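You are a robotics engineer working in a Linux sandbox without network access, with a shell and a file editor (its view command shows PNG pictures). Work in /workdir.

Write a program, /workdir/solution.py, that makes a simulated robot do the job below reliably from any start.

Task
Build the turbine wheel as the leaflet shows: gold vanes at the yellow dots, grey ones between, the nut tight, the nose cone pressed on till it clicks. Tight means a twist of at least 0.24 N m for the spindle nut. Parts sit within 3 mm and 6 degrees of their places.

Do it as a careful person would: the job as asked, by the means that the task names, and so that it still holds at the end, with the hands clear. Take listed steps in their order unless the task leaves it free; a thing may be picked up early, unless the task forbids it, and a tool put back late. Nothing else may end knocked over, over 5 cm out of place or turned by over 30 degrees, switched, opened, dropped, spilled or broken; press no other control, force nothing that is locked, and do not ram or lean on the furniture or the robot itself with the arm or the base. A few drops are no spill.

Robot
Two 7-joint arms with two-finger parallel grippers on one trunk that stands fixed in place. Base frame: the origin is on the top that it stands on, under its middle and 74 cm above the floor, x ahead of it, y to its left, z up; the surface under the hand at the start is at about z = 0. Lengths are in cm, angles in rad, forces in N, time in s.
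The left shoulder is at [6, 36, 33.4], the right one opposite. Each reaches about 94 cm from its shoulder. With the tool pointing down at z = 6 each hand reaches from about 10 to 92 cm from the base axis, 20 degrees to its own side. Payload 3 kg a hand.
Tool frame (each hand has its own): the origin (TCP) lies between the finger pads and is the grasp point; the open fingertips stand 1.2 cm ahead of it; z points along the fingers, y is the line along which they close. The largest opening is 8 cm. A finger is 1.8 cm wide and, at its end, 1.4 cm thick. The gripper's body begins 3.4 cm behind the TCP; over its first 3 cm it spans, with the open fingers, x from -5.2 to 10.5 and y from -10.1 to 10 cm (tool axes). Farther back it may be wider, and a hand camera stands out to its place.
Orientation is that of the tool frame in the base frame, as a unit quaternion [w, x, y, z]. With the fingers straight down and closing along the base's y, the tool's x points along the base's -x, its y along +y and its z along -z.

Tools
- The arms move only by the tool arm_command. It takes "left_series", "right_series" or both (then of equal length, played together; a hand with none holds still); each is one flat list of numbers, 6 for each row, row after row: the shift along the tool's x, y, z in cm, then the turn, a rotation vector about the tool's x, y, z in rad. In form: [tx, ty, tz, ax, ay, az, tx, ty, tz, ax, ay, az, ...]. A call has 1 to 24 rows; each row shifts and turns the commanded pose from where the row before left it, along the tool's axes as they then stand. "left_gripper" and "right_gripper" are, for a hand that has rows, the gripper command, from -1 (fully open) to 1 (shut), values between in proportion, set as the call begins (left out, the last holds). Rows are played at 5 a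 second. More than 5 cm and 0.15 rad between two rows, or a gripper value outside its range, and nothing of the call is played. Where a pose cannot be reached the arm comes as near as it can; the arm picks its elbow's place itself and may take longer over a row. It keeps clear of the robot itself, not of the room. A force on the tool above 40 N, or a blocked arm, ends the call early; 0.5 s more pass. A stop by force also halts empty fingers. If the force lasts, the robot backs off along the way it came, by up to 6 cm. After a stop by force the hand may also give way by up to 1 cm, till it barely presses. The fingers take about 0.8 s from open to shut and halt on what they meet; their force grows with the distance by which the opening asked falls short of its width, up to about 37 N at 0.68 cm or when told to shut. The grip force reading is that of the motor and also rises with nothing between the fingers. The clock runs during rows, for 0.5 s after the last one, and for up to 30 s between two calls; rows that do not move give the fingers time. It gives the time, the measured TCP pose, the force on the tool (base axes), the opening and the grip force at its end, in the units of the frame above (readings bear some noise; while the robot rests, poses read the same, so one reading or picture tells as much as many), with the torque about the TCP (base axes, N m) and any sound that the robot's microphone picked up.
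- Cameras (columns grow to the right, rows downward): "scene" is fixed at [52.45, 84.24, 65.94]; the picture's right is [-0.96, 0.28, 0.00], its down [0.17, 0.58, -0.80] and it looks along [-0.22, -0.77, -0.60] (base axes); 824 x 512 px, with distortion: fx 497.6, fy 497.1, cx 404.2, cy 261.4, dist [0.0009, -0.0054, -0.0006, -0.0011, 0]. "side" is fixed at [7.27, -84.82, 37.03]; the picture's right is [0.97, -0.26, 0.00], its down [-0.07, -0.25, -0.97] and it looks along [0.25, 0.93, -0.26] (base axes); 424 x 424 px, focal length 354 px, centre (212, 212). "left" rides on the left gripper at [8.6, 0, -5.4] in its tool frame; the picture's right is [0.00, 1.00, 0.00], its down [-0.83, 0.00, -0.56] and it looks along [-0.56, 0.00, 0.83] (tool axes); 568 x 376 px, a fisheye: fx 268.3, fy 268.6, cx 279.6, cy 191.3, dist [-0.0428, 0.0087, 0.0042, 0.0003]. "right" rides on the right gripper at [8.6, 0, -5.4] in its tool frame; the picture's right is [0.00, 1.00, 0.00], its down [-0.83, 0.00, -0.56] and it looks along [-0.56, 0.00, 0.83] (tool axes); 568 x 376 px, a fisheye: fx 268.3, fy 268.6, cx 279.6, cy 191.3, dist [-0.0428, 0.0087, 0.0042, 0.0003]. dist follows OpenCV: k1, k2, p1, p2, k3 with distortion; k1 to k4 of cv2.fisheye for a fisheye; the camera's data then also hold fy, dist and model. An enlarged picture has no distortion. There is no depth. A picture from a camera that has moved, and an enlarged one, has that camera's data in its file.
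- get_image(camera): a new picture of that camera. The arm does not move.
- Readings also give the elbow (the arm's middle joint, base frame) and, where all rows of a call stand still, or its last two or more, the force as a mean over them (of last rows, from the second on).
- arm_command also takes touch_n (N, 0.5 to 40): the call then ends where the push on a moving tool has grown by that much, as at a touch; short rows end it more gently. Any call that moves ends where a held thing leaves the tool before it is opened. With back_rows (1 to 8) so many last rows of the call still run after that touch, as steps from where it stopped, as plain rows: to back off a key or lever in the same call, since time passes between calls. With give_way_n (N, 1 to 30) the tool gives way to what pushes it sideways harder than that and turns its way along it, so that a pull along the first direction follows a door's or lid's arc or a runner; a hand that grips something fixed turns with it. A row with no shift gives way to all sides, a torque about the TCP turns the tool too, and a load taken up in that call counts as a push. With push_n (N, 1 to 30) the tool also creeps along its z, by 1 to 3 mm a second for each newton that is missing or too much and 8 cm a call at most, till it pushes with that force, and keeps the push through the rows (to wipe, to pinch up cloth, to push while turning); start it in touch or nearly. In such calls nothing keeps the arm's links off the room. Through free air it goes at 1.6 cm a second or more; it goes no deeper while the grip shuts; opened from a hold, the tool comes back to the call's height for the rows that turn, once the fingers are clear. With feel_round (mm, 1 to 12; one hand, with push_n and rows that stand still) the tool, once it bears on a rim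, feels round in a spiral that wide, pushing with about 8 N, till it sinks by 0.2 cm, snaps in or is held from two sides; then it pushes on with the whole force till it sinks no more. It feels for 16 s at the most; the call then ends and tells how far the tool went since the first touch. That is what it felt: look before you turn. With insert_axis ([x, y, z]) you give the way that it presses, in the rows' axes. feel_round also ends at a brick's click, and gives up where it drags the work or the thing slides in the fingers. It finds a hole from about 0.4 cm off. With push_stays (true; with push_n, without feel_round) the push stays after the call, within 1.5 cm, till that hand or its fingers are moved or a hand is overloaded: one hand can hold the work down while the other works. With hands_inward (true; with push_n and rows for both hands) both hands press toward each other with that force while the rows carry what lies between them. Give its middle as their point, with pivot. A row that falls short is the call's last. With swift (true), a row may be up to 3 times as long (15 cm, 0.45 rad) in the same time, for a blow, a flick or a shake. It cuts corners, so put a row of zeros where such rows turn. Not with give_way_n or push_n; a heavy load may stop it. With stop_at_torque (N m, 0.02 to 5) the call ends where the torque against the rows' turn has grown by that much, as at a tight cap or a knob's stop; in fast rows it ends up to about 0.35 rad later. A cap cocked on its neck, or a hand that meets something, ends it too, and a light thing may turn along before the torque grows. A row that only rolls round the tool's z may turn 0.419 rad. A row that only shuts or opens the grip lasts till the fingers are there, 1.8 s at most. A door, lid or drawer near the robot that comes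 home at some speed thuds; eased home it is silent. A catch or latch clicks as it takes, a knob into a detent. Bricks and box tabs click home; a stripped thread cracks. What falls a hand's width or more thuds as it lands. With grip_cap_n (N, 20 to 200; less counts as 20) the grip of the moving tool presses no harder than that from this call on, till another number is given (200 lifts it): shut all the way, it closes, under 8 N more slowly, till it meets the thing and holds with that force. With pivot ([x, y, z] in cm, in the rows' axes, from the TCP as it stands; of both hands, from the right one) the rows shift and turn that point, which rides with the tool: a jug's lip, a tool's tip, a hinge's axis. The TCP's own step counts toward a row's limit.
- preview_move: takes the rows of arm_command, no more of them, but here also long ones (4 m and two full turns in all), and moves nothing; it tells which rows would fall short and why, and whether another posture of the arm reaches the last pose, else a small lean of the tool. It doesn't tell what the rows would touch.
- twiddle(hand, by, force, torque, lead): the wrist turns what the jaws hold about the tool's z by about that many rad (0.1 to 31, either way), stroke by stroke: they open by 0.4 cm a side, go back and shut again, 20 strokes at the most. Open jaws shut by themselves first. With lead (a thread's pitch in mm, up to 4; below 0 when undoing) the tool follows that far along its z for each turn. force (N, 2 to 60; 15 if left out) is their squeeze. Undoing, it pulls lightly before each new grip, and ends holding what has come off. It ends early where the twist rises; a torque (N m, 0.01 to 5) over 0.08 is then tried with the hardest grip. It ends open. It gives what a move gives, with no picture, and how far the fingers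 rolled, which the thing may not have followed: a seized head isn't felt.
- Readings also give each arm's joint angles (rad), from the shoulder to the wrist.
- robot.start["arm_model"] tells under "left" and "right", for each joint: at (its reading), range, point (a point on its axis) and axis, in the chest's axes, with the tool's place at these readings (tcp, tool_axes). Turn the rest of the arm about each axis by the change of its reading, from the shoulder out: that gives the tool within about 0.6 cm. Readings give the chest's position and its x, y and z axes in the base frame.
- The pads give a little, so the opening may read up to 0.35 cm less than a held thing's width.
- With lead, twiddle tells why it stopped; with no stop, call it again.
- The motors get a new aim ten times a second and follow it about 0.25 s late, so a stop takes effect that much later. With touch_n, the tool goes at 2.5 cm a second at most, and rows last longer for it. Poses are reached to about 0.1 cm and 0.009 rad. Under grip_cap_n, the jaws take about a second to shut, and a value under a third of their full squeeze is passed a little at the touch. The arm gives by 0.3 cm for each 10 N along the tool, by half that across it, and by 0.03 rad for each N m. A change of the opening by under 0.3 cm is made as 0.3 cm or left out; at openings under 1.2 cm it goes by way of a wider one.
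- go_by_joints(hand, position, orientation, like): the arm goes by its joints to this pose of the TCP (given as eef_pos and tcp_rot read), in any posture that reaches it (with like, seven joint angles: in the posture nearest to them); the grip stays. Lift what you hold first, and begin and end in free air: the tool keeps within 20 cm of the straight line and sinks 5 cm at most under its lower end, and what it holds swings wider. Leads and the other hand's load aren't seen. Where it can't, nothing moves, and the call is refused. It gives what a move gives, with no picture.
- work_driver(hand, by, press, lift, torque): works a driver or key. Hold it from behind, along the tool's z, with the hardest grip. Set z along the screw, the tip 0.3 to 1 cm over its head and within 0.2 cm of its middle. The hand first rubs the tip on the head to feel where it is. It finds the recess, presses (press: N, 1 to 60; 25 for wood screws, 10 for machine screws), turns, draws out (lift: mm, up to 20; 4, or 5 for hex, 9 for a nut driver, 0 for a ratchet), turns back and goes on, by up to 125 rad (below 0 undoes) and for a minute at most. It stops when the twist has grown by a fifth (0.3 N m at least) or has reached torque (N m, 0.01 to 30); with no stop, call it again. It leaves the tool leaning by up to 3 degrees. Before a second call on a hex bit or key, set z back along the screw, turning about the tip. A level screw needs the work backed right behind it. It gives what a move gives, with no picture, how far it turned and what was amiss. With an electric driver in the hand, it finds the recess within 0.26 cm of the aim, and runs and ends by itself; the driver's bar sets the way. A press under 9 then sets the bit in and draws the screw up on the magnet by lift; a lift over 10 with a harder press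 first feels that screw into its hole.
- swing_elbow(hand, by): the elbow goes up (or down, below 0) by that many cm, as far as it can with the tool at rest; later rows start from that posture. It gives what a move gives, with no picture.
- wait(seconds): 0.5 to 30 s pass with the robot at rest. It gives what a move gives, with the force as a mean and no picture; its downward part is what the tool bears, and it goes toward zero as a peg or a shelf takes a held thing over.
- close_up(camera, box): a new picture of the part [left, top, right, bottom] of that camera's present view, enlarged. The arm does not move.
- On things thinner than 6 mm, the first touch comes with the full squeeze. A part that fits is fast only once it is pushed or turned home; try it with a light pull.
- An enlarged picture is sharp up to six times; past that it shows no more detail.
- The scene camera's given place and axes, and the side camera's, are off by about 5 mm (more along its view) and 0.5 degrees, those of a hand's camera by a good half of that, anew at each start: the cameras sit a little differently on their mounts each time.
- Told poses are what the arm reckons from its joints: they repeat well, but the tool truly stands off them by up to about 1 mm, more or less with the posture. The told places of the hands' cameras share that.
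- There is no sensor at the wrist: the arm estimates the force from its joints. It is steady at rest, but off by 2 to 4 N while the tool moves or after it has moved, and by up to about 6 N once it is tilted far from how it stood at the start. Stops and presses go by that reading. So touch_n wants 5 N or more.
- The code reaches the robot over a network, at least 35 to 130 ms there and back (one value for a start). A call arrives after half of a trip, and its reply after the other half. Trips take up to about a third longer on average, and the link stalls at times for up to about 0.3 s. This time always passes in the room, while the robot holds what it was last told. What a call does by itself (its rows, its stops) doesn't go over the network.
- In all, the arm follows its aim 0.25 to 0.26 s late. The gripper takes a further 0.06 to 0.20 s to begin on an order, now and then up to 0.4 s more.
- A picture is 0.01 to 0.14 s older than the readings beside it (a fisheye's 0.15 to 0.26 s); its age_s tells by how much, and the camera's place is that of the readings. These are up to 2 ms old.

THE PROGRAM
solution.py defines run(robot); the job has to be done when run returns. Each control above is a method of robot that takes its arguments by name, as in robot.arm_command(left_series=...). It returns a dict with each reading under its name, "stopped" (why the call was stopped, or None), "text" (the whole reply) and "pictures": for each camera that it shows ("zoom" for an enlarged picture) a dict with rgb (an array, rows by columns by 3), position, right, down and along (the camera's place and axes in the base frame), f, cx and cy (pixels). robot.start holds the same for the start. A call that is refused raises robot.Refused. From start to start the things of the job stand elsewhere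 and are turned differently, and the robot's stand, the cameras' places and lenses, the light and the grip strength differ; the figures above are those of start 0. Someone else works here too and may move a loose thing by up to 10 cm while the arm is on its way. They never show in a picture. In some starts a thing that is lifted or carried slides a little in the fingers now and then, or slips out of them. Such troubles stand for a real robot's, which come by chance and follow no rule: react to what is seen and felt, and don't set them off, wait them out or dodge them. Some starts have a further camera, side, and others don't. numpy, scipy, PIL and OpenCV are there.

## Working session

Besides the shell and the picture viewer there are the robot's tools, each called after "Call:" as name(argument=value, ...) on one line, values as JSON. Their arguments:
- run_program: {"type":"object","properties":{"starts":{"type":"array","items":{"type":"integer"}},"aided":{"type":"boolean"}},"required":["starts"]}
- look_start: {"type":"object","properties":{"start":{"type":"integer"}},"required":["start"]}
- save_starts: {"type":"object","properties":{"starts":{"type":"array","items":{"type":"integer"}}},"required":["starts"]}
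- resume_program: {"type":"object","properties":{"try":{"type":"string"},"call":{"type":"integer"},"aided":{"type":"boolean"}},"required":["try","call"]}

Start 0 reads:
time: 0.0
left_eef_pos: [54.57, 25.65, 34.33]
left_tcp_rot: [0.0, 0.0, 1.0, 0.0]
left_force: [0.0, 0.0, 0.0]
left_ft_torque: [0.0, 0.0, 0.0]
left_opening: 7.99
left_finger_force: 0.1
left_joint angles: [0.119, -0.161, 0.087, 2.224, 0.016, 1.079, 0.199]
left_elbow: [9.01, 34.91, 65.9]
right_eef_pos: [58.97, -22.79, 37.72]
right_tcp_rot: [0.0, 0.0, 1.0, 0.0]
right_force: [0.0, 0.0, 0.0]
right_ft_torque: [0.0, 0.0, 0.0]
right_opening: 7.99
right_finger_force: 0.1
right_joint angles: [0.162, -0.037, 0.082, 1.995, 0.003, 1.183, 0.241]
right_elbow: [12.88, -34.2, 65.3]
chest position: [0.0, 0.0, 33.37]
chest axes: [[1.0, 0.0, 0.0], [0.0, 1.0, 0.0], [0.0, 0.0, 1.0]]
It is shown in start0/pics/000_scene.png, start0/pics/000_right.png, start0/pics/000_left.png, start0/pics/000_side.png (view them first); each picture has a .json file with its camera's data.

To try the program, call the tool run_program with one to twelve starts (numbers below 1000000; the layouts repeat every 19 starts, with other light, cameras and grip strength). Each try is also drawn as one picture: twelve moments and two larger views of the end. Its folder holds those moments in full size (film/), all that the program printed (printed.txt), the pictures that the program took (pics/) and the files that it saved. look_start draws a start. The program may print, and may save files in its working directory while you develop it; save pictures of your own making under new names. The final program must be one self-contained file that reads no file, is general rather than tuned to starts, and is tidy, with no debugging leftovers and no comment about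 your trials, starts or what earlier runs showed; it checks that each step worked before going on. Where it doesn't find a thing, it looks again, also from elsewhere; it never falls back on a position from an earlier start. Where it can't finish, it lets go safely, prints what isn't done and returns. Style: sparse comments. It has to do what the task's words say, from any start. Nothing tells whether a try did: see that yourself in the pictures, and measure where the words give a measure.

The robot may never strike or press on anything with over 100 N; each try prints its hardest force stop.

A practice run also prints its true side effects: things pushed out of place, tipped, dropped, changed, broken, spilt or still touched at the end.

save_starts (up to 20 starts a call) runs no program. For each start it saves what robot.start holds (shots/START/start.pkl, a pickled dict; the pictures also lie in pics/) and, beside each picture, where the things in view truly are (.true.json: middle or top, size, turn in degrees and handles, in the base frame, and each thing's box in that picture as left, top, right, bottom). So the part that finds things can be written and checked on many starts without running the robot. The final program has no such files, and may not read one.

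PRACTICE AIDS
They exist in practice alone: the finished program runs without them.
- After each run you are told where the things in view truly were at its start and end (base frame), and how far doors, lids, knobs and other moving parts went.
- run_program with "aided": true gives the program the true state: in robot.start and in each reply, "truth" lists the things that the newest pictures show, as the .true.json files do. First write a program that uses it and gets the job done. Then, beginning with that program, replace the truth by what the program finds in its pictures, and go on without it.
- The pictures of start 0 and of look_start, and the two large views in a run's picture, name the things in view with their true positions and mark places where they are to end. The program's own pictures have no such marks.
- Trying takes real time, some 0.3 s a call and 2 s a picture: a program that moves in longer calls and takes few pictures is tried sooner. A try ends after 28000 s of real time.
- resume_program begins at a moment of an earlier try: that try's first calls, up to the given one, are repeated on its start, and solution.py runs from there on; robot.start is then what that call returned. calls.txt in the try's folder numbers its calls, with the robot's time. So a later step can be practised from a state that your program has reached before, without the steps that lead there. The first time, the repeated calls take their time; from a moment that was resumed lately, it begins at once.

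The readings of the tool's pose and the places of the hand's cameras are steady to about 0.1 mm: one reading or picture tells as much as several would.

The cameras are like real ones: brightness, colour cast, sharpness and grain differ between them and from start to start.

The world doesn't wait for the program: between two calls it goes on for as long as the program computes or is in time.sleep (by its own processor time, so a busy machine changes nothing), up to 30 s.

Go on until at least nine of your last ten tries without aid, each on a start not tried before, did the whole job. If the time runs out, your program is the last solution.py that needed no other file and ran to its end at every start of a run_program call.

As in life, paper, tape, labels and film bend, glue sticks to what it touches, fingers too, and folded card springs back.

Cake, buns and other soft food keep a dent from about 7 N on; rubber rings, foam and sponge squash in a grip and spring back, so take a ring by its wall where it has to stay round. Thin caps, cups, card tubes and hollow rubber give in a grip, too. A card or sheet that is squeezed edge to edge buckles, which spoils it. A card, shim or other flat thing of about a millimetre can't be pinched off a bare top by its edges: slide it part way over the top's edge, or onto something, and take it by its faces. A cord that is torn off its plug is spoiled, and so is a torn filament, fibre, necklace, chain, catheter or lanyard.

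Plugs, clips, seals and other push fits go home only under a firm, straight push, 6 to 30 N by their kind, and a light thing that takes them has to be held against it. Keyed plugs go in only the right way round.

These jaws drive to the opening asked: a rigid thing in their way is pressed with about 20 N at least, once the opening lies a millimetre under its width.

```bash
cd /workdir; ls -laR . | head -50; cat start0/pics/*.json; nproc; free -g; python3 -c "import cv2, scipy, numpy; print(cv2.__version__, scipy.__version__, numpy.__version__)"
```

```text
.:
total 16
drwxr-xr-x  4 agent agent 4096 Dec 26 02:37 .
drwxr-xr-x 22 root  root  4096 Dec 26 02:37 ..
drwxr-xr-x  2 agent agent 4096 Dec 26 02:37 pics
drwxr-xr-x  3 agent agent 4096 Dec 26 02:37 start0

./pics:
total 8
drwxr-xr-x 2 agent agent 4096 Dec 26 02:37 .
drwxr-xr-x 4 agent agent 4096 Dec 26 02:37 ..

./start0:
total 12
drwxr-xr-x 3 agent agent 4096 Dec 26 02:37 .
drwxr-xr-x 4 agent agent 4096 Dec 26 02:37 ..
drwxr-xr-x 2 agent agent 4096 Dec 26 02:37 pics

./start0/pics:
total 1536
drwxr-xr-x 2 agent agent   4096 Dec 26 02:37 .
drwxr-xr-x 3 agent agent   4096 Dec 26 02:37 ..
-rw-r--r-- 1 agent agent    268 Jan  1  1970 000_left.json
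-rw-r--r-- 1 agent agent 335661 Jan  1  1970 000_left.png
-rw-r--r-- 1 agent agent    269 Jan  1  1970 000_right.json
-rw-r--r-- 1 agent agent 287643 Jan  1  1970 000_right.png
-rw-r--r-- 1 agent agent    274 Jan  1  1970 000_scene.json
-rw-r--r-- 1 agent agent 652720 Jan  1  1970 000_scene.png
-rw-r--r-- 1 agent agent    194 Jan  1  1970 000_side.json
-rw-r--r-- 1 agent agent 264018 Jan  1  1970 000_side.png
{"position": [46.03, 25.69, 39.71], "right": [-0.0006, 1.0, 0.0002], "down": [0.8268, 0.0003, 0.5625], "along": [0.5625, 0.0005, -0.8268], "f": 268.3, "cx": 279.6, "cy": 191.3, "fy": 268.6, "dist": [-0.0428, 0.0087, 0.0042, 0.0003], "model": "fisheye", "age_s": 0.206}{"position": [50.26, -22.78, 43.03], "right": [-0.0007, 1.0, 0.0004], "down": [0.8265, 0.0004, 0.5629], "along": [0.5629, 0.0006, -0.8265], "f": 268.3, "cx": 279.6, "cy": 191.3, "fy": 268.6, "dist": [-0.0428, 0.0087, 0.0042, 0.0003], "model": "fisheye", "age_s": 0.197}{"position": [52.45, 84.24, 65.94], "right": [-0.9595, 0.2816, 0.0], "down": [0.1696, 0.578, -0.7982], "along": [-0.2248, -0.7659, -0.6024], "f": 497.6, "cx": 404.2, "cy": 261.4, "fy": 497.1, "dist": [0.0009, -0.0054, -0.0006, -0.0011, 0], "model": "radial", "age_s": 0.098}{"position": [7.27, -84.82, 37.03], "right": [0.966, -0.2584, 0.0], "down": [-0.0662, -0.2474, -0.9666], "along": [0.2498, 0.9338, -0.2561], "f": 354.1, "cx": 212.0, "cy": 212.0, "age_s": 0.099}2
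               total        used        free      shared  buff/cache   available
Mem:               3           0           3           0           0           3
Swap:              0           0           0
4.12.0 1.16.1 2.3.5
```

View /workdir/start0/pics/000_scene.png

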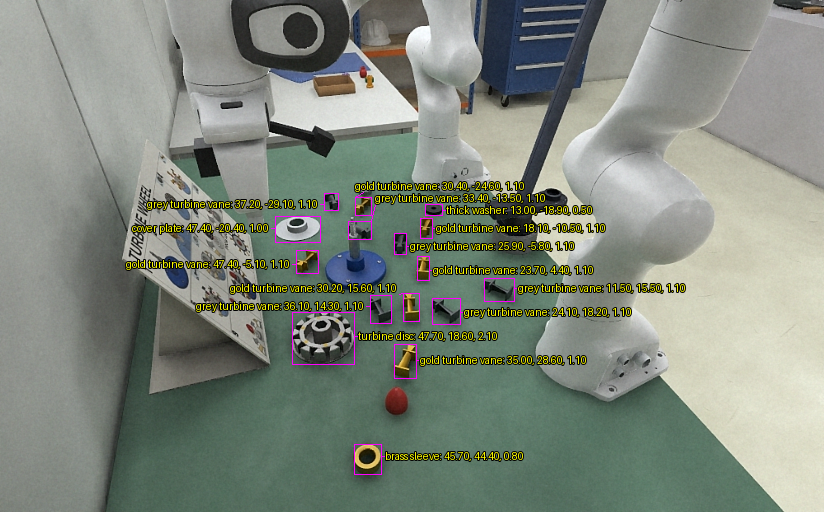

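View /workdir/start0/pics/000_right.png

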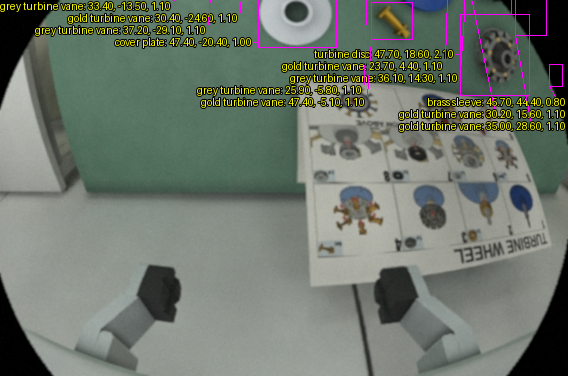

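View /workdir/start0/pics/000_left.png

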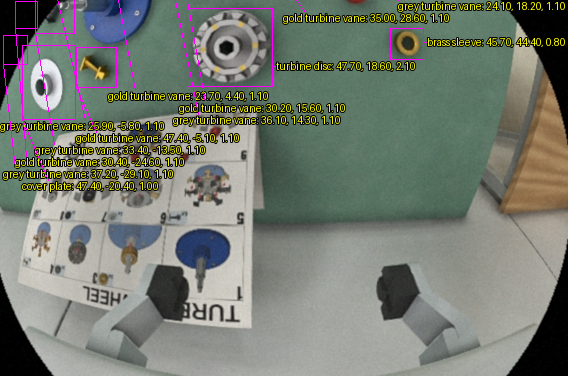

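View /workdir/start0/pics/000_side.png

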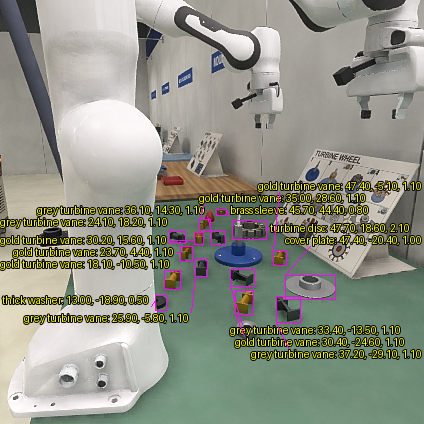

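Call:
save_starts(starts=[0,1,2,3,4,5,6,7,8,9,10,11,12,13,14,15,16,17,18])

```text
shots/0: start.pkl, pics/000_scene.true.json, pics/000_right.true.json, pics/000_left.true.json, pics/000_side.true.json
shots/1: start.pkl, pics/000_scene.true.json, pics/000_right.true.json, pics/000_left.true.json, pics/000_side.true.json
shots/2: start.pkl, pics/000_scene.true.json, pics/000_right.true.json, pics/000_left.true.json, pics/000_side.true.json
shots/3: start.pkl, pics/000_scene.true.json, pics/000_right.true.json, pics/000_left.true.json, pics/000_side.true.json
shots/4: start.pkl, pics/000_scene.true.json, pics/000_right.true.json, pics/000_left.true.json, pics/000_side.true.json
shots/5: start.pkl, pics/000_scene.true.json, pics/000_right.true.json, pics/000_left.true.json, pics/000_side.true.json
shots/6: start.pkl, pics/000_scene.true.json, pics/000_right.true.json, pics/000_left.true.json, pics/000_side.true.json
shots/7: start.pkl, pics/000_scene.true.json, pics/000_right.true.json, pics/000_left.true.json, pics/000_side.true.json
shots/8: start.pkl, pics/000_scene.true.json, pics/000_right.true.json, pics/000_left.true.json, pics/000_side.true.json
shots/9: start.pkl, pics/000_scene.true.json, pics/000_right.true.json, pics/000_left.true.json, pics/000_side.true.json
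shots/10: start.pkl, pics/000_scene.true.json, pics/000_right.true.json, pics/000_left.true.json, pics/000_side.true.json
shots/11: start.pkl, pics/000_scene.true.json, pics/000_right.true.json, pics/000_left.true.json, pics/000_side.true.json
shots/12: start.pkl, pics/000_scene.true.json, pics/000_right.true.json, pics/000_left.true.json, pics/000_side.true.json
shots/13: start.pkl, pics/000_scene.true.json, pics/000_right.true.json, pics/000_left.true.json, pics/000_side.true.json
shots/14: start.pkl, pics/000_scene.true.json, pics/000_right.true.json, pics/000_left.true.json, pics/000_side.true.json
shots/15: start.pkl, pics/000_scene.true.json, pics/000_right.true.json, pics/000_left.true.json, pics/000_side.true.json
shots/16: start.pkl, pics/000_scene.true.json, pics/000_right.true.json, pics/000_left.true.json, pics/000_side.true.json
shots/17: start.pkl, pics/000_scene.true.json, pics/000_right.true.json, pics/000_left.true.json, pics/000_side.true.json
shots/18: start.pkl, pics/000_scene.true.json, pics/000_right.true.json, pics/000_left.true.json, pics/000_side.true.json
```

```bash
cd /workdir; ls shots/0 shots/0/pics; cat shots/0/pics/000_scene.true.json; echo; python3 -c "
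import pickle
d=pickle.load(open('shots/0/start.pkl','rb'))
for k,v in d.items():
    if k=='pictures':
        for c,p in v.items(): print(c,{a:(b if a!='rgb' else b.shape) for a,b in p.items()})
    else: print(k,repr(v))
"
```

```text
shots/0:
pics
start.pkl

shots/0/pics:
000_left.json
000_left.png
000_left.true.json
000_right.json
000_right.png
000_right.true.json
000_scene.json
000_scene.png
000_scene.true.json
000_side.json
000_side.png
000_side.true.json
{"time_s": 0.0, "things": [{"name": "brass sleeve", "centre": [45.7, 44.4, 0.8], "size": [3.8, 3.8, 1.6], "yaw": -49.0, "tilt": 0, "foot_top_z": [0.0, 1.6], "box": [354, 444, 381, 474]}, {"name": "turbine disc", "centre": [47.7, 18.6, 2.1], "size": [11.2, 11.2, 4.1], "yaw": 90.0, "tilt": 0, "foot_top_z": [0.0, 4.1], "box": [292, 312, 354, 364]}, {"name": "gold turbine vane", "centre": [23.7, 4.4, 1.1], "size": [5.5, 2.6, 2.2], "yaw": 67.0, "tilt": 0, "foot_top_z": [0.0, 2.2], "box": [417, 256, 429, 280]}, {"name": "grey turbine vane", "centre": [24.1, 18.2, 1.1], "size": [5.5, 2.6, 2.2], "yaw": 117.0, "tilt": 0, "foot_top_z": [0.0, 2.2], "box": [432, 298, 460, 324]}, {"name": "gold turbine vane", "centre": [30.2, 15.6, 1.1], "size": [5.5, 2.6, 2.2], "yaw": 81.0, "tilt": 0, "foot_top_z": [0.0, 2.2], "box": [403, 293, 419, 321]}, {"name": "grey turbine vane", "centre": [36.1, 14.3, 1.1], "size": [5.5, 2.6, 2.2], "yaw": 101.0, "tilt": 0, "foot_top_z": [0.0, 2.2], "box": [370, 295, 391, 323]}, {"name": "gold turbine vane", "centre": [35.0, 28.6, 1.1], "size": [5.5, 2.6, 2.2], "yaw": 54.0, "tilt": 0, "foot_top_z": [0.0, 2.2], "box": [394, 344, 416, 378]}, {"name": "grey turbine vane", "centre": [11.5, 15.5, 1.1], "size": [5.5, 2.6, 2.2], "yaw": 126.0, "tilt": 0, "foot_top_z": [0.0, 2.2], "box": [484, 278, 514, 301]},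 {"name": "gold turbine vane", "centre": [18.1, -10.5, 1.1], "size": [5.5, 2.6, 2.2], "yaw": -117.0, "tilt": 0, "foot_top_z": [0.0, 2.2], "box": [420, 218, 432, 238]}, {"name": "grey turbine vane", "centre": [25.9, -5.8, 1.1], "size": [5.5, 2.6, 2.2], "yaw": -109.0, "tilt": 0, "foot_top_z": [0.0, 2.2], "box": [394, 233, 406, 254]}, {"name": "gold turbine vane", "centre": [47.4, -5.1, 1.1], "size": [5.5, 2.6, 2.2], "yaw": -127.0, "tilt": 0, "foot_top_z": [0.0, 2.2], "box": [296, 250, 318, 273]}, {"name": "grey turbine vane", "centre": [33.4, -13.5, 1.1], "size": [5.5, 2.6, 2.2], "yaw": -56.0, "tilt": 0, "foot_top_z": [0.0, 2.2], "box": [348, 221, 371, 239]}, {"name": "gold turbine vane", "centre": [30.4, -24.6, 1.1], "size": [5.5, 2.6, 2.2], "yaw": -128.0, "tilt": 0, "foot_top_z": [0.0, 2.2], "box": [355, 197, 371, 215]}, {"name": "grey turbine vane", "centre": [37.2, -29.1, 1.1], "size": [5.5, 2.6, 2.2], "yaw": -86.0, "tilt": 0, "foot_top_z": [0.0, 2.2], "box": [324, 193, 338, 210]}, {"name": "cover plate", "centre": [47.4, -20.4, 1.0], "size": [10.8, 10.8, 1.9], "yaw": -8.0, "tilt": 0, "foot_top_z": [0.0, 1.9], "box": [275, 216, 320, 242]}, {"name": "thick washer", "centre": [13.0, -18.9, 0.5], "size": [4.4, 4.4, 0.9], "yaw": -145.0, "tilt": 0, "foot_top_z": [0.0, 0.9], "box": [425, 204, 442, 215]}]}
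stopped None
text 'time: 0.0\nleft_eef_pos: [54.57, 25.65, 34.33]\nleft_tcp_rot: [0.0, 0.0, 1.0, 0.0]\nleft_force: [0.0, 0.0, 0.0]\nleft_ft_torque: [0.0, 0.0, 0.0]\nleft_opening: 7.99\nleft_finger_force: 0.1\nleft_joint angles: [0.119, -0.161, 0.087, 2.224, 0.016, 1.079, 0.199]\nleft_elbow: [9.01, 34.91, 65.9]\nright_eef_pos: [58.97, -22.79, 37.72]\nright_tcp_rot: [0.0, 0.0, 1.0, 0.0]\nright_force: [0.0, 0.0, 0.0]\nright_ft_torque: [0.0, 0.0, 0.0]\nright_opening: 7.99\nright_finger_force: 0.1\nright_joint angles: [0.162, -0.037, 0.082, 1.995, 0.003, 1.183, 0.241]\nright_elbow: [12.88, -34.2, 65.3]\nchest position: [0.0, 0.0, 33.37]\nchest axes: [[1.0, 0.0, 0.0], [0.0, 1.0, 0.0], [0.0, 0.0, 1.0]]'
time 0.0
left_eef_pos [54.57, 25.65, 34.33]
left_tcp_rot [0.0, 0.0, 1.0, 0.0]
left_force [0.0, 0.0, 0.0]
left_ft_torque [0.0, 0.0, 0.0]
left_opening 7.99
left_finger_force 0.1
left_joint angles [0.119, -0.161, 0.087, 2.224, 0.016, 1.079, 0.199]
left_elbow [9.01, 34.91, 65.9]
right_eef_pos [58.97, -22.79, 37.72]
right_tcp_rot [0.0, 0.0, 1.0, 0.0]
right_force [0.0, 0.0, 0.0]
right_ft_torque [0.0, 0.0, 0.0]
right_opening 7.99
right_finger_force 0.1
right_joint angles [0.162, -0.037, 0.082, 1.995, 0.003, 1.183, 0.241]
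right_elbow [12.88, -34.2, 65.3]
chest position [0.0, 0.0, 33.37]
chest axes [[1.0, 0.0, 0.0], [0.0, 1.0, 0.0], [0.0, 0.0, 1.0]]
scene {'position': array([52.45, 84.24, 65.94]), 'right': array([-0.9595,  0.2816,  0.    ]), 'down': array([ 0.1696,  0.578 , -0.7982]), 'along': array([-0.2248, -0.7659, -0.6024]), 'f': 497.6, 'cx': 404.2, 'cy': 261.4, 'fy': 497.1, 'dist': array([ 0.0009, -0.0054, -0.0006, -0.0011,  0.    ]), 'model': 'radial', 'age_s': 0.098, 'rgb': (512, 824, 3)}
right {'position': array([ 50.26, -22.78,  43.03]), 'right': array([-7.e-04,  1.e+00,  4.e-04]), 'down': array([8.265e-01, 4.000e-04, 5.629e-01]), 'along': array([ 5.629e-01,  6.000e-04, -8.265e-01]), 'f': 268.3, 'cx': 279.6, 'cy': 191.3, 'fy': 268.6, 'dist': array([-0.0428,  0.0087,  0.0042,  0.0003]), 'model': 'fisheye', 'age_s': 0.197, 'rgb': (376, 568, 3)}
left {'position': array([46.03, 25.69, 39.71]), 'right': array([-6.e-04,  1.e+00,  2.e-04]), 'down': array([8.268e-01, 3.000e-04, 5.625e-01]), 'along': array([ 5.625e-01,  5.000e-04, -8.268e-01]), 'f': 268.3, 'cx': 279.6, 'cy': 191.3, 'fy': 268.6, 'dist': array([-0.0428,  0.0087,  0.0042,  0.0003]), 'model': 'fisheye', 'age_s': 0.206, 'rgb': (376, 568, 3)}
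side {'position': array([  7.27, -84.82,  37.03]), 'right': array([ 0.966 , -0.2584,  0.    ]), 'down': array([-0.0662, -0.2474, -0.9666]), 'along': array([ 0.2498,  0.9338, -0.2561]), 'f': 354.1, 'cx': 212.0, 'cy': 212.0, 'age_s': 0.099, 'rgb': (424, 424, 3)}
arm_model {'left': {'at': [0.11868, -0.16022, 0.08796, 2.2232, 0.01606, 1.07844, 0.19844], 'range': [[-2.86234, 2.86234], [-1.72788, 1.72788], [-2.86234, 2.86234], [0.10472, 3.03687], [-2.86234, 2.86234], [-0.57596, 3.12414], [-3.64774, 2.07694]], 'point': [[6.0, 36.0, 0.0], [6.0, 36.0, 0.0], [1.0, 36.6, 31.2], [8.97, 34.92, 32.51], [45.94, 27.37, 21.61], [45.94, 27.37, 21.61], [54.56, 25.64, 10.91]], 'axis': [[0.0, 0.0, -1.0], [0.1184, 0.993, 0.0], [0.1584, -0.0189, -0.9872], [0.2039, 0.9789, 0.014], [-0.8638, 0.1732, 0.473], [0.1965, 0.9805, -0.0002], [0.0005, 0.0001, 1.0]], 'slides': [False, False, False, False, False, False, False], 'tcp': [54.56, 25.64, 0.91], 'tool_axes': [[-1.0, -0.0007, 0.0005], [-0.0007, 1.0, -0.0001], [-0.0005, -0.0001, -1.0]]}, 'right': {'at': [0.16214, -0.03665, 0.08116, 1.99456, 0.00332, 1.18333, 0.2412], 'range': [[-2.86234, 2.86234], [-1.72788, 1.72788], [-2.86234, 2.86234], [0.10472, 3.03687], [-2.86234, 2.86234], [-0.57596, 3.12414], [-3.64774, 2.07694]], 'point': [[6.0, -36.0, 0.0], [6.0, -36.0, 0.0], [4.86, -36.19, 31.58], [12.86, -34.2, 31.88], [50.4, -24.91, 25.02], [50.4, -24.91, 25.02], [58.94, -22.8, 14.32]], 'axis': [[0.0, 0.0, 1.0], [-0.1614, 0.9869, 0.0], [-0.0361, -0.0059, 0.9993], [-0.2408, 0.9706, -0.003], [0.8989, 0.2219, -0.3777], [-0.2396, 0.9709, 0.0001], [0.0002, 0.0002, -1.0]], 'slides': [False, False, False, False, False, False, False], 'tcp': [58.95, -22.79, 4.32], 'tool_axes': [[-1.0, -0.0007, -0.0002], [-0.0007, 1.0, 0.0002], [0.0002, 0.0002, -1.0]]}}
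```

View /workdir/shots/0/pics/000_scene.png

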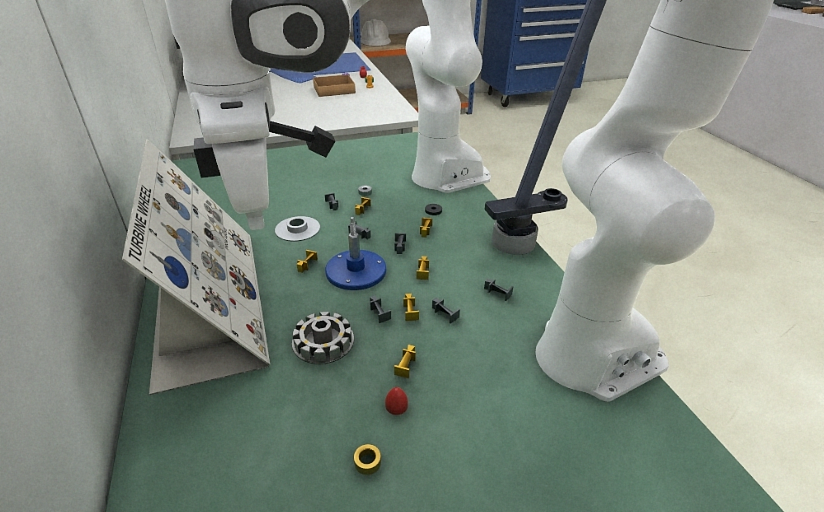

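```bash
cd /workdir; mkdir -p dev; python3 -c "
import cv2, numpy as np
ims=[cv2.imread(f'shots/{i}/pics/000_scene.png') for i in range(1,19)]
print([i.shape for i in ims])
for k in range(3):
    s=[cv2.resize(i,(824,512)) for i in ims[k*6:k*6+6]]
    cv2.imwrite(f'dev/m{k}.png',np.vstack([np.hstack(s[j*2:j*2+2]) for j in range(3)]))
import json,pickle
for i in range(19):
    d=pickle.load(open(f'shots/{i}/start.pkl','rb'))
    print(i,list(d['pictures']),d['left_eef_pos'],d['right_eef_pos'],d['chest position'],d['pictures']['scene']['position'],d['pictures']['left']['f'],d['pictures']['left']['rgb'].shape, d['arm_model']['left']['point'][0])
    t=json.load(open(f'shots/{i}/pics/000_scene.true.json'))['things']
    print('   ',[(x['name'],x['centre'],x['size']) for x in t if 'vane' not in x['name']], sum('vane' in x['name'] for x in t))
"
```

```text
[(512, 824, 3), (512, 824, 3), (512, 824, 3), (512, 824, 3), (512, 824, 3), (512, 824, 3), (512, 824, 3), (512, 824, 3), (512, 824, 3), (512, 824, 3), (512, 824, 3), (512, 824, 3), (512, 824, 3), (512, 824, 3), (512, 824, 3), (512, 824, 3), (512, 824, 3), (512, 824, 3)]
0 ['scene', 'right', 'left', 'side'] [54.57, 25.65, 34.33] [58.97, -22.79, 37.72] [0.0, 0.0, 33.37] [52.45 84.24 65.94] 268.3 (376, 568, 3) [6.0, 36.0, 0.0]
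    [('brass sleeve', [45.7, 44.4, 0.8], [3.8, 3.8, 1.6]), ('turbine disc', [47.7, 18.6, 2.1], [11.2, 11.2, 4.1]), ('cover plate', [47.4, -20.4, 1.0], [10.8, 10.8, 1.9]), ('thick washer', [13.0, -18.9, 0.5], [4.4, 4.4, 0.9])] 12
1 ['scene', 'right', 'left', 'side'] [58.47, 11.06, 42.42] [45.78, -30.83, 41.61] [0.0, -0.01, 33.41] [ 9.45 75.8  65.18] 268.3 (376, 568, 3) [6.0, 36.0, 0.0]
    [('brass sleeve', [22.4, 7.9, 0.8], [3.8, 3.8, 1.6]), ('turbine disc', [48.9, 16.4, 2.1], [11.2, 11.2, 4.1]), ('cover plate', [49.2, -16.5, 1.0], [10.8, 10.8, 1.9]), ('thick washer', [17.8, -21.4, 0.5], [4.4, 4.4, 0.9])] 12
2 ['scene', 'right', 'left', 'side'] [59.93, 1.85, 32.33] [40.6, -33.52, 37.0] [0.01, 0.01, 33.38] [63.74 65.52 68.78] 268.3 (376, 568, 3) [6.0, 36.0, 0.0]
    [('brass sleeve', [29.3, 34.9, 0.8], [3.8, 3.8, 1.6]), ('turbine disc', [48.8, 30.5, 2.1], [11.2, 11.2, 4.1]), ('cover plate', [49.3, -15.5, 1.0], [10.8, 10.8, 1.9]), ('thick washer', [22.8, -14.4, 0.5], [4.4, 4.4, 0.9])] 12
3 ['scene', 'right', 'left', 'side'] [56.44, 29.06, 39.46] [52.67, -24.11, 36.54] [0.0, -0.02, 33.41] [  6.77 -74.37  74.61] 268.3 (376, 568, 3) [6.0, 36.0, 0.0]
    [('brass sleeve', [55.8, 30.4, 0.8], [3.8, 3.8, 1.6]), ('turbine disc', [48.8, 18.0, 2.1], [11.2, 11.2, 4.1]), ('cover plate', [49.9, -11.2, 1.0], [10.8, 10.8, 1.9]), ('thick washer', [26.4, -33.7, 0.5], [4.4, 4.4, 0.9])] 12
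4 ['scene', 'right', 'left', 'side'] [37.4, 41.61, 41.17] [48.56, -1.53, 40.52] [0.01, -0.0, 33.4] [49.62 89.93 69.51] 268.3 (376, 568, 3) [6.0, 36.0, 0.0]
    [('brass sleeve', [23.8, 55.5, 0.8], [3.8, 3.8, 1.6]), ('turbine disc', [49.6, 39.5, 2.1], [11.2, 11.2, 4.1]), ('cover plate', [49.1, 5.3, 1.0], [10.8, 10.8, 1.9]), ('thick washer', [46.2, -14.1, 0.5], [4.4, 4.4, 0.9])] 12
5 ['scene', 'right', 'left', 'side'] [56.32, 30.82, 34.97] [54.15, -12.35, 39.31] [-0.0, 0.0, 33.4] [17.03 72.33 96.66] 268.3 (376, 568, 3) [6.0, 36.0, 0.0]
    [('brass sleeve', [13.0, 21.9, 0.8], [3.8, 3.8, 1.6]), ('turbine disc', [48.1, 43.7, 2.1], [11.2, 11.2, 4.1]), ('cover plate', [48.6, -3.3, 1.0], [10.8, 10.8, 1.9]), ('thick washer', [52.1, -16.1, 0.5], [4.4, 4.4, 0.9])] 12
6 ['scene', 'right', 'left', 'side'] [51.83, 13.48, 37.95] [50.86, -26.43, 32.43] [0.01, -0.0, 33.41] [  2.74 -73.33  81.62] 268.3 (376, 568, 3) [6.0, 36.0, 0.0]
    [('brass sleeve', [23.8, 32.8, 0.8], [3.8, 3.8, 1.6]), ('turbine disc', [54.4, 37.5, 2.1], [11.2, 11.2, 4.1]), ('cover plate', [55.0, -29.3, 1.0], [10.8, 10.8, 1.9]), ('thick washer', [21.1, -34.5, 0.5], [4.4, 4.4, 0.9])] 12
7 ['scene', 'right', 'left', 'side'] [56.29, 8.92, 34.91] [42.15, -30.27, 34.25] [0.02, -0.02, 33.39] [54.2  55.86 88.38] 268.3 (376, 568, 3) [6.0, 36.0, 0.0]
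    [('brass sleeve', [8.5, 11.2, 0.8], [3.8, 3.8, 1.6]), ('turbine disc', [46.8, 32.9, 2.1], [11.2, 11.2, 4.1]), ('cover plate', [12.1, -1.2, 1.0], [10.8, 10.8, 1.9]), ('thick washer', [23.6, -42.2, 0.5], [4.4, 4.4, 0.9])] 12
8 ['scene', 'right', 'left', 'side'] [48.33, 4.11, 40.88] [45.62, -45.91, 36.83] [-0.0, 0.01, 33.41] [38.13 63.44 85.48] 268.3 (376, 568, 3) [6.0, 36.0, 0.0]
    [('brass sleeve', [11.0, 22.7, 0.8], [3.8, 3.8, 1.6]), ('turbine disc', [45.3, 30.7, 2.1], [11.2, 11.2, 4.1]), ('cover plate', [42.0, -30.1, 1.0], [10.8, 10.8, 1.9]), ('thick washer', [24.1, -48.6, 0.5], [4.4, 4.4, 0.9])] 12
9 ['scene', 'right', 'left', 'side'] [48.42, 2.81, 41.44] [40.88, -44.42, 41.77] [-0.01, -0.0, 33.4] [17.71 63.03 77.1 ] 268.3 (376, 568, 3) [6.0, 36.0, 0.0]
    [('brass sleeve', [45.3, 20.1, 0.8], [3.8, 3.8, 1.6]), ('turbine disc', [48.1, 3.7, 2.1], [11.2, 11.2, 4.1]), ('cover plate', [48.4, -21.3, 1.0], [10.8, 10.8, 1.9]), ('thick washer', [19.6, -44.6, 0.5], [4.4, 4.4, 0.9])] 12
10 ['scene', 'right', 'left', 'side'] [55.56, 6.99, 34.71] [45.32, -36.76, 36.55] [0.01, 0.01, 33.4] [55.06 67.79 77.83] 268.3 (376, 568, 3) [6.0, 36.0, 0.0]
    [('brass sleeve', [9.9, 17.8, 0.8], [3.8, 3.8, 1.6]), ('turbine disc', [49.8, 27.9, 2.1], [11.2, 11.2, 4.1]), ('cover plate', [11.0, -17.0, 1.0], [10.8, 10.8, 1.9]), ('thick washer', [23.4, -1.4, 0.5], [4.4, 4.4, 0.9])] 12
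11 ['scene', 'right', 'left', 'side'] [38.41, 41.37, 41.52] [47.72, 8.77, 39.79] [-0.01, 0.01, 33.4] [23.25 92.27 94.82] 268.3 (376, 568, 3) [6.0, 36.0, 0.0]
    [('brass sleeve', [13.5, 60.5, 0.8], [3.8, 3.8, 1.6]), ('turbine disc', [51.0, 57.0, 2.1], [11.2, 11.2, 4.1]), ('cover plate', [48.0, -6.4, 1.0], [10.8, 10.8, 1.9]), ('thick washer', [9.1, -6.5, 0.5], [4.4, 4.4, 0.9])] 12
12 ['scene', 'right', 'left', 'side'] [68.44, 13.41, 35.71] [49.57, -27.8, 31.87] [-0.0, 0.01, 33.4] [  6.12 -69.8   81.59] 268.3 (376, 568, 3) [6.0, 36.0, 0.0]
    [('brass sleeve', [31.1, 35.3, 0.8], [3.8, 3.8, 1.6]), ('turbine disc', [55.7, 31.4, 2.1], [11.2, 11.2, 4.1]), ('cover plate', [51.8, -35.0, 1.0], [10.8, 10.8, 1.9]), ('thick washer', [45.2, -11.4, 0.5], [4.4, 4.4, 0.9])] 12
13 ['scene', 'right', 'left', 'side'] [57.13, 18.16, 37.0] [57.88, -23.04, 40.27] [-0.01, -0.01, 33.41] [15.95 87.64 70.11] 268.3 (376, 568, 3) [6.0, 36.0, 0.0]
    [('brass sleeve', [39.7, 12.7, 0.8], [3.8, 3.8, 1.6]), ('turbine disc', [52.7, 37.5, 2.1], [11.2, 11.2, 4.1]), ('cover plate', [44.7, -32.6, 1.0], [10.8, 10.8, 1.9]), ('thick washer', [21.7, 2.4, 0.5], [4.4, 4.4, 0.9])] 12
14 ['scene', 'right', 'left', 'side'] [48.23, -5.25, 40.02] [40.39, -49.98, 37.02] [0.01, -0.01, 33.4] [  7.17 -89.12  74.06] 268.3 (376, 568, 3) [6.0, 36.0, 0.0]
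    [('brass sleeve', [14.9, 13.6, 0.8], [3.8, 3.8, 1.6]), ('turbine disc', [49.1, 8.8, 2.1], [11.2, 11.2, 4.1]), ('cover plate', [48.6, -23.5, 1.0], [10.8, 10.8, 1.9]), ('thick washer', [14.4, -46.1, 0.5], [4.4, 4.4, 0.9])] 12
15 ['scene', 'right', 'left', 'side'] [45.02, 49.84, 32.26] [53.61, 10.22, 34.1] [-0.02, -0.0, 33.4] [-70.71 106.86 140.73] 268.3 (376, 568, 3) [6.0, 36.0, 0.0]
    [('brass sleeve', [8.5, 59.3, 0.8], [3.8, 3.8, 1.6]), ('turbine disc', [43.7, 51.2, 2.1], [11.2, 11.2, 4.1]), ('cover plate', [43.0, 5.3, 1.0], [10.8, 10.8, 1.9]), ('thick washer', [39.6, -13.6, 0.5], [4.4, 4.4, 0.9])] 12
16 ['scene', 'right', 'left', 'side'] [61.28, -5.41, 32.17] [42.34, -38.26, 34.67] [-0.01, -0.0, 33.39] [-17.78  36.12  89.93] 268.3 (376, 568, 3) [6.0, 36.0, 0.0]
    [('brass sleeve', [7.4, 14.4, 0.8], [3.8, 3.8, 1.6]), ('turbine disc', [49.1, -6.9, 2.1], [11.2, 11.2, 4.1]), ('cover plate', [20.1, -8.4, 1.0], [10.8, 10.8, 1.9]), ('thick washer', [47.2, -37.6, 0.5], [4.4, 4.4, 0.9])] 12
17 ['scene', 'right', 'left', 'side'] [50.95, 16.31, 34.85] [60.68, -28.3, 37.94] [-0.0, 0.01, 33.41] [21.25 65.53 93.46] 268.3 (376, 568, 3) [6.0, 36.0, 0.0]
    [('brass sleeve', [11.1, 24.4, 0.8], [3.8, 3.8, 1.6]), ('turbine disc', [48.5, 22.9, 2.1], [11.2, 11.2, 4.1]), ('cover plate', [48.8, -11.0, 1.0], [10.8, 10.8, 1.9]), ('thick washer', [12.4, -15.2, 0.5], [4.4, 4.4, 0.9])] 12
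18 ['scene', 'right', 'left', 'side'] [50.99, 14.32, 41.41] [53.1, -39.17, 38.69] [0.01, -0.0, 33.39] [61.92 72.54 78.94] 268.3 (376, 568, 3) [6.0, 36.0, 0.0]
    [('brass sleeve', [16.8, 7.2, 0.8], [3.8, 3.8, 1.6]), ('turbine disc', [53.2, 30.2, 2.1], [11.2, 11.2, 4.1]), ('cover plate', [57.1, -30.9, 1.0], [10.8, 10.8, 1.9]), ('thick washer', [26.3, -37.6, 0.5], [4.4, 4.4, 0.9])] 12
```

View /workdir/dev/m0.png

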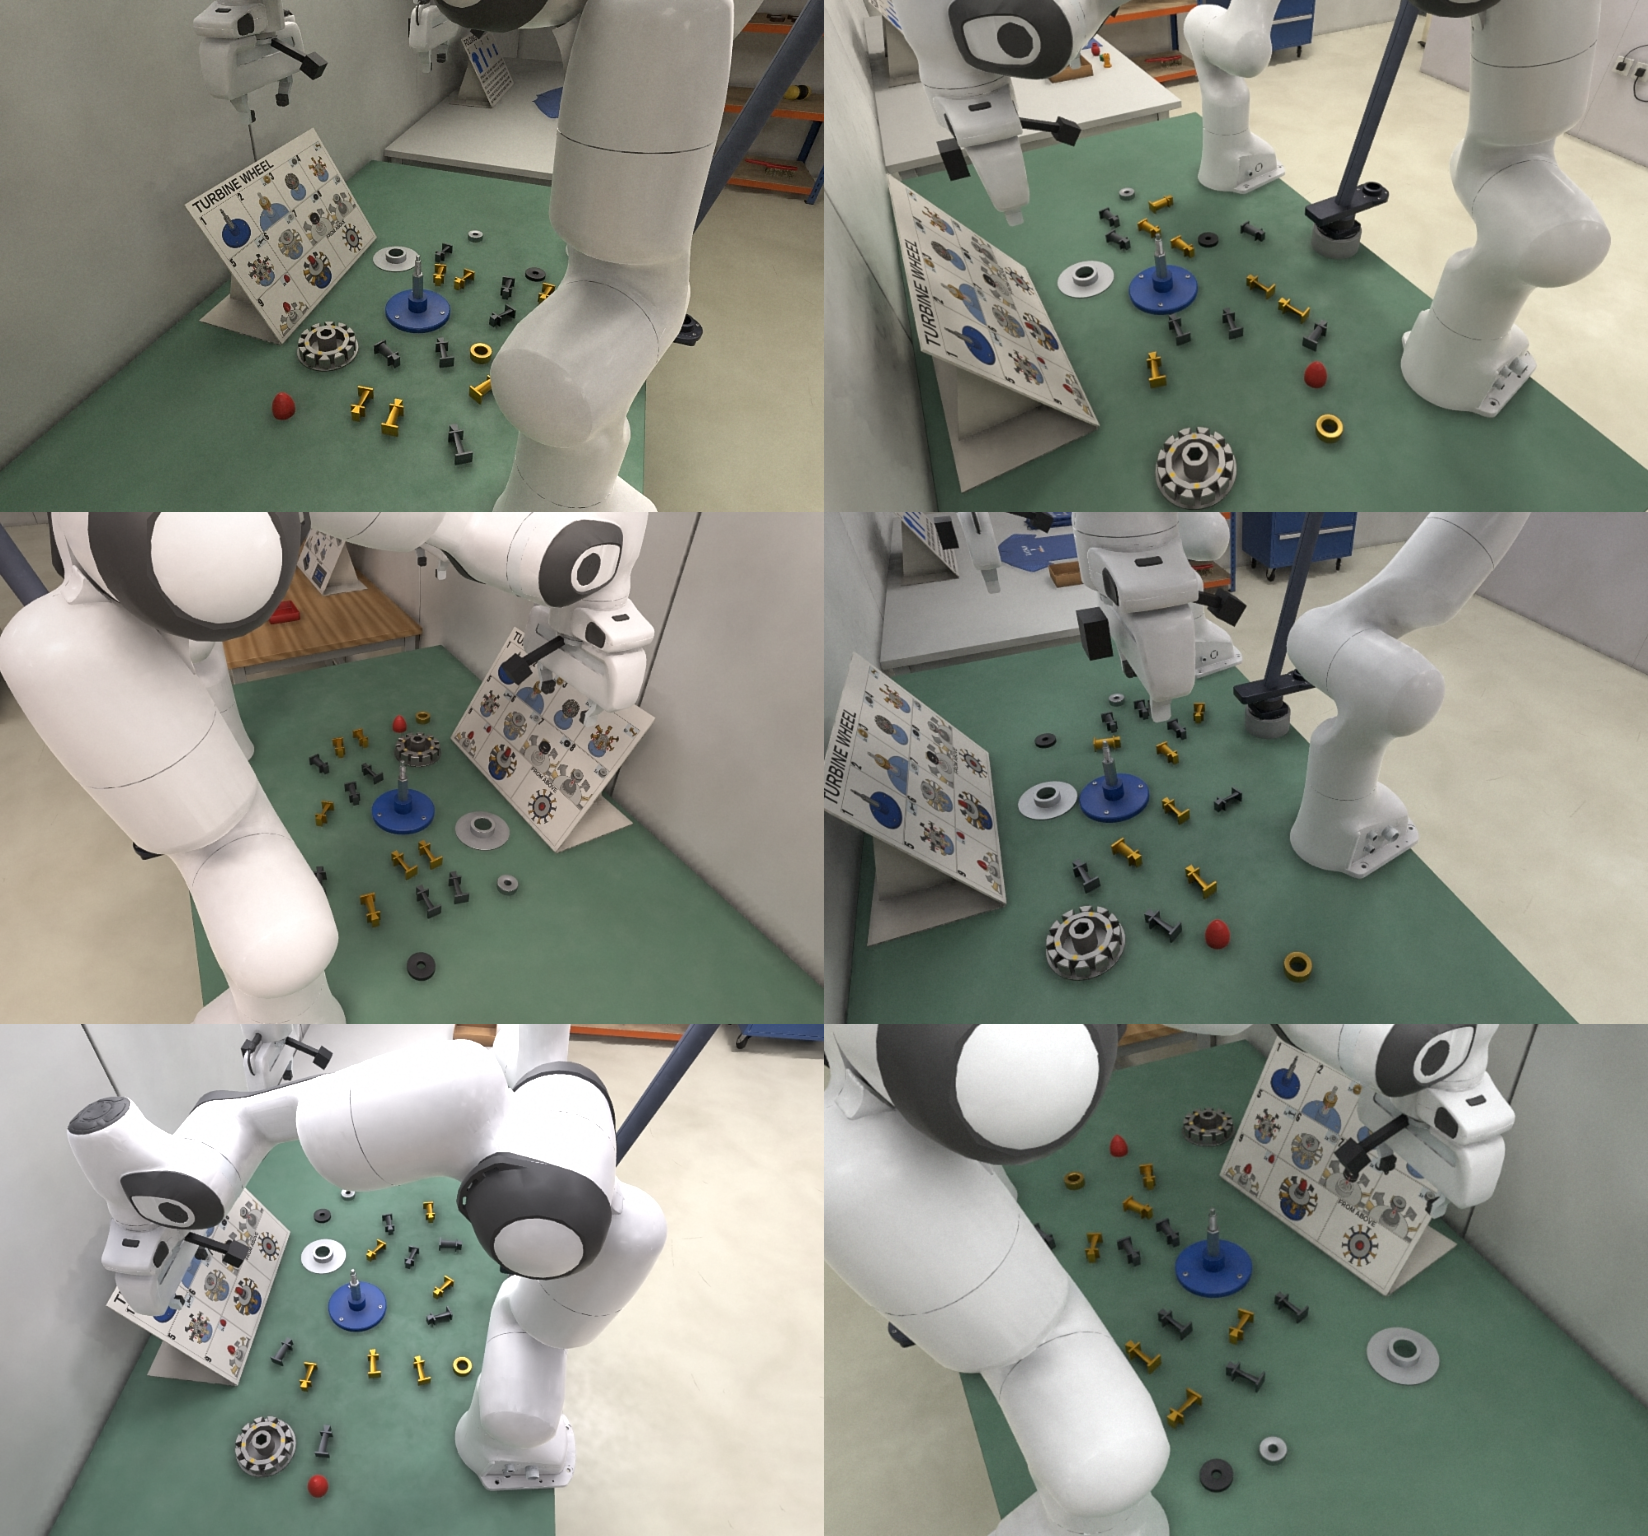

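```bash
cd /workdir; cat > dev/base0.py <<'EOF'
import numpy as np, cv2, pickle
from scipy.spatial.transform import Rotation as Rot

def quat(q): return Rot.from_quat([q[1],q[2],q[3],q[0]]).as_matrix()
def Rz(a): return Rot.from_rotvec([0,0,a]).as_matrix()
DOWN=np.diag([-1.,1,-1])
def down(yaw=0,pitch=0): return Rz(yaw)@DOWN@Rot.from_rotvec([0,pitch,0]).as_matrix()
class Bot:
    def __init__(s,robot):
        s.r=robot; s.last=robot.start; s.n=0
    def pose(s,h): return np.array(s.last[h+'_eef_pos']),quat(s.last[h+'_tcp_rot'])
    def call(s,name,**kw):
        o=getattr(s.r,name)(**kw)
        if 'left_eef_pos' in o or 'right_eef_pos' in o: s.last={**s.last,**o}
        return o
    def move(s,h,p,R=None,step=4.5,**kw):
        for _ in range(4):
            p0,R0=s.pose(h)
            if R is None: R=R0
            rv=Rot.from_matrix(R0.T@R).as_rotvec(); d=np.array(p)-p0
            n=int(max(1,np.ceil(np.linalg.norm(d)/step),np.ceil(np.linalg.norm(rv)/0.14)))
            rows=[];Rc=R0
            for i in range(min(n,24)):
                rows+=list(Rc.T@d/n)+list(rv/n); Rc=Rc@Rot.from_rotvec(rv/n).as_matrix()
            o=s.call('arm_command',**{h+'_series':[float(x) for x in rows]},**kw)
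            if n<=24 or o['stopped']: break
        return o
    def save(s,name,o):
        pickle.dump(o,open(name+'.pkl','wb'))
EOF
cat dev/base0.py > solution.py; cat >> solution.py <<'EOF'
def run(robot):
    b=Bot(robot)
    print(robot.start.get('truth'))
    o=b.move('right',[40,-40,38],down())
    print(o['text'],o.keys(),o['pictures'].keys())
    o=b.move('left',[45,5,25],down(0,-0.35))
    print(o['text'])
    o=robot.get_image(camera='left'); print(o['text'],o.keys())
    for box in ([100,0,284,120],[284,0,468,120],[100,100,284,220],[284,100,468,220],[100,200,284,320],[284,200,468,320]):
        o=robot.close_up(camera='left',box=box); print(o['text'],{k:(v if k!='rgb' else v.shape) for k,v in o['pictures']['zoom'].items()})
    o=robot.close_up(camera='side',box=[280,130,424,290])
EOF
```

```text
(no output)
```

Call:
run_program(starts=[0], aided=true)

```text
start 0: the program ran to its end; ended at 4 s after 10 calls; force stops 0; side effects: none; picture: runs/002_start0/film.png
truly, at the start (base frame, cm): brass sleeve middle [45.7, 44.4, 0.8], turned -49.0 degrees; turbine disc middle [47.7, 18.6, 2.1], turned 90.0 degrees; gold turbine vane middle [23.7, 4.4, 1.1], turned 67.0 degrees; grey turbine vane middle [24.1, 18.2, 1.1], turned 117.0 degrees; gold turbine vane middle [30.2, 15.6, 1.1], turned 81.0 degrees; grey turbine vane middle [36.1, 14.3, 1.1], turned 101.0 degrees; gold turbine vane middle [35.0, 28.6, 1.1], turned 54.0 degrees; grey turbine vane middle [11.5, 15.5, 1.1], turned 126.0 degrees; gold turbine vane middle [18.1, -10.5, 1.1], turned -117.0 degrees; grey turbine vane middle [25.9, -5.8, 1.1], turned -109.0 degrees; gold turbine vane middle [47.4, -5.1, 1.1], turned -127.0 degrees; grey turbine vane middle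 [33.4, -13.5, 1.1], turned -56.0 degrees; gold turbine vane middle [30.4, -24.6, 1.1], turned -128.0 degrees; grey turbine vane middle [37.2, -29.1, 1.1], turned -86.0 degrees; cover plate middle [47.4, -20.4, 1.0], turned -8.0 degrees; thick washer middle [13.0, -18.9, 0.5], turned -145.0 degrees
truly, at the end (base frame, cm): brass sleeve middle [45.7, 44.4, 0.8], turned -49.0 degrees; turbine disc middle [47.7, 18.6, 2.1], turned 90.0 degrees; gold turbine vane middle [23.7, 4.4, 1.1], turned 67.0 degrees; grey turbine vane middle [24.1, 18.2, 1.1], turned 117.0 degrees; gold turbine vane middle [30.2, 15.6, 1.1], turned 81.0 degrees; grey turbine vane middle [36.1, 14.3, 1.1], turned 101.0 degrees; gold turbine vane middle [35.0, 28.6, 1.1], turned 54.0 degrees; grey turbine vane middle [11.5, 15.5, 1.1], turned 126.0 degrees; gold turbine vane middle [18.1, -10.5, 1.1], turned -117.0 degrees; grey turbine vane middle [25.9, -5.8, 1.1], turned -109.0 degrees; gold turbine vane middle [47.4, -5.1, 1.1], turned -127.0 degrees; grey turbine vane middle [33.4, -13.5, 1.1], turned -56.0 degrees; gold turbine vane middle [30.4, -24.6, 1.1], turned -128.0 degrees; grey turbine vane middle [37.2, -29.1, 1.1], turned -86.0 degrees; cover plate middle [47.4, -20.4, 1.0], turned -8.0 degrees; thick washer middle [13.0, -18.9, 0.5], turned -145.0 degrees
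0.11, 0.01]
left_opening: 7.99
left_finger_force: 0.0
left_joint angles: [0.208, -0.141, 0.494, 2.532, -0.339, 0.49, 0.991]
left_elbow: [7.79, 31.61, 65.7]
right_eef_pos: [39.96, -40.05, 37.99]
right_tcp_rot: [0.0, 0.0, 1.0, 0.0]
right_force: [1.2, -1.7, 1.0]
right_ft_torque: [0.18, 0.4, 0.01]
right_opening: 7.99
right_finger_force: 0.0
right_joint angles: [0.016, -0.691, -0.113, 2.58, -0.075, 1.25, -0.047]
right_elbow: [-7.8, -37.09, 63.0]
left joints allow a turn about the tool's z of: [4.712, -2.094]
chest position: [0.0, 0.0, 33.37]
chest axes: [[1.0, 0.0, 0.0], [0.0, 1.0, 0.0], [0.0, 0.0, 1.0]]
taken dict_keys(['stopped', 'text', 'taken', 'truth', 'pictures'])
1.92 times; it has an f, cx and cy of its own {'position': array([35.06,  5.07, 27.11]), 'right': array([-0.0036,  1.    , -0.0037]), 'down': array([0.5846, 0.005 , 0.8112]), 'along': array([ 8.113e-01,  8.000e-04, -5.847e-01]), 'f': 514.1, 'cx': 557.3, 'cy': 650.4, 'age_s': 0.201, 'rgb': (568, 568, 3)}
1.83 times; it has an f, cx and cy of its own {'position': array([35.09,  5.09, 27.1 ]), 'right': array([-0.0034,  1.    , -0.0038]), 'down': array([0.5849, 0.005 , 0.811 ]), 'along': array([ 8.110e-01,  5.000e-04, -5.849e-01]), 'f': 491.4, 'cx': -8.5, 'cy': 643.1, 'age_s': 0.214, 'rgb': (568, 568, 3)}
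2.41 times; it has an f, cx and cy of its own {'position': array([35.1 ,  5.1 , 27.11]), 'right': array([-0.003 ,  1.    , -0.0041]), 'down': array([0.5851, 0.005 , 0.8109]), 'along': array([ 8.109e-01,  1.000e-04, -5.851e-01]), 'f': 647.8, 'cx': 556.8, 'cy': 383.0, 'age_s': 0.205, 'rgb': (568, 568, 3)}
2.33 times; it has an f, cx and cy of its own {'position': array([35.1 ,  5.1 , 27.11]), 'right': array([-0.0028,  1.    , -0.0042]), 'down': array([0.5851, 0.005 , 0.8109]), 'along': array([ 8.109e-01, -2.000e-04, -5.851e-01]), 'f': 626.3, 'cx': -10.5, 'cy': 382.0, 'age_s': 0.218, 'rgb': (568, 568, 3)}
2.27 times; it has an f, cx and cy of its own {'position': array([35.11,  5.1 , 27.11]), 'right': array([-0.0026,  1.    , -0.0043]), 'down': array([0.5851, 0.0049, 0.8109]), 'along': array([ 8.109e-01, -4.000e-04, -5.851e-01]), 'f': 609.1, 'cx': 556.8, 'cy': 74.6, 'age_s': 0.209, 'rgb': (568, 568, 3)}
2.19 times; it has an f, cx and cy of its own {'position': array([35.11,  5.1 , 27.12]), 'right': array([-0.0025,  1.    , -0.0043]), 'down': array([0.5851, 0.0049, 0.8109]), 'along': array([ 8.109e-01, -5.000e-04, -5.851e-01]), 'f': 587.0, 'cx': -9.9, 'cy': 77.2, 'age_s': 0.222, 'rgb': (568, 568, 3)}
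```

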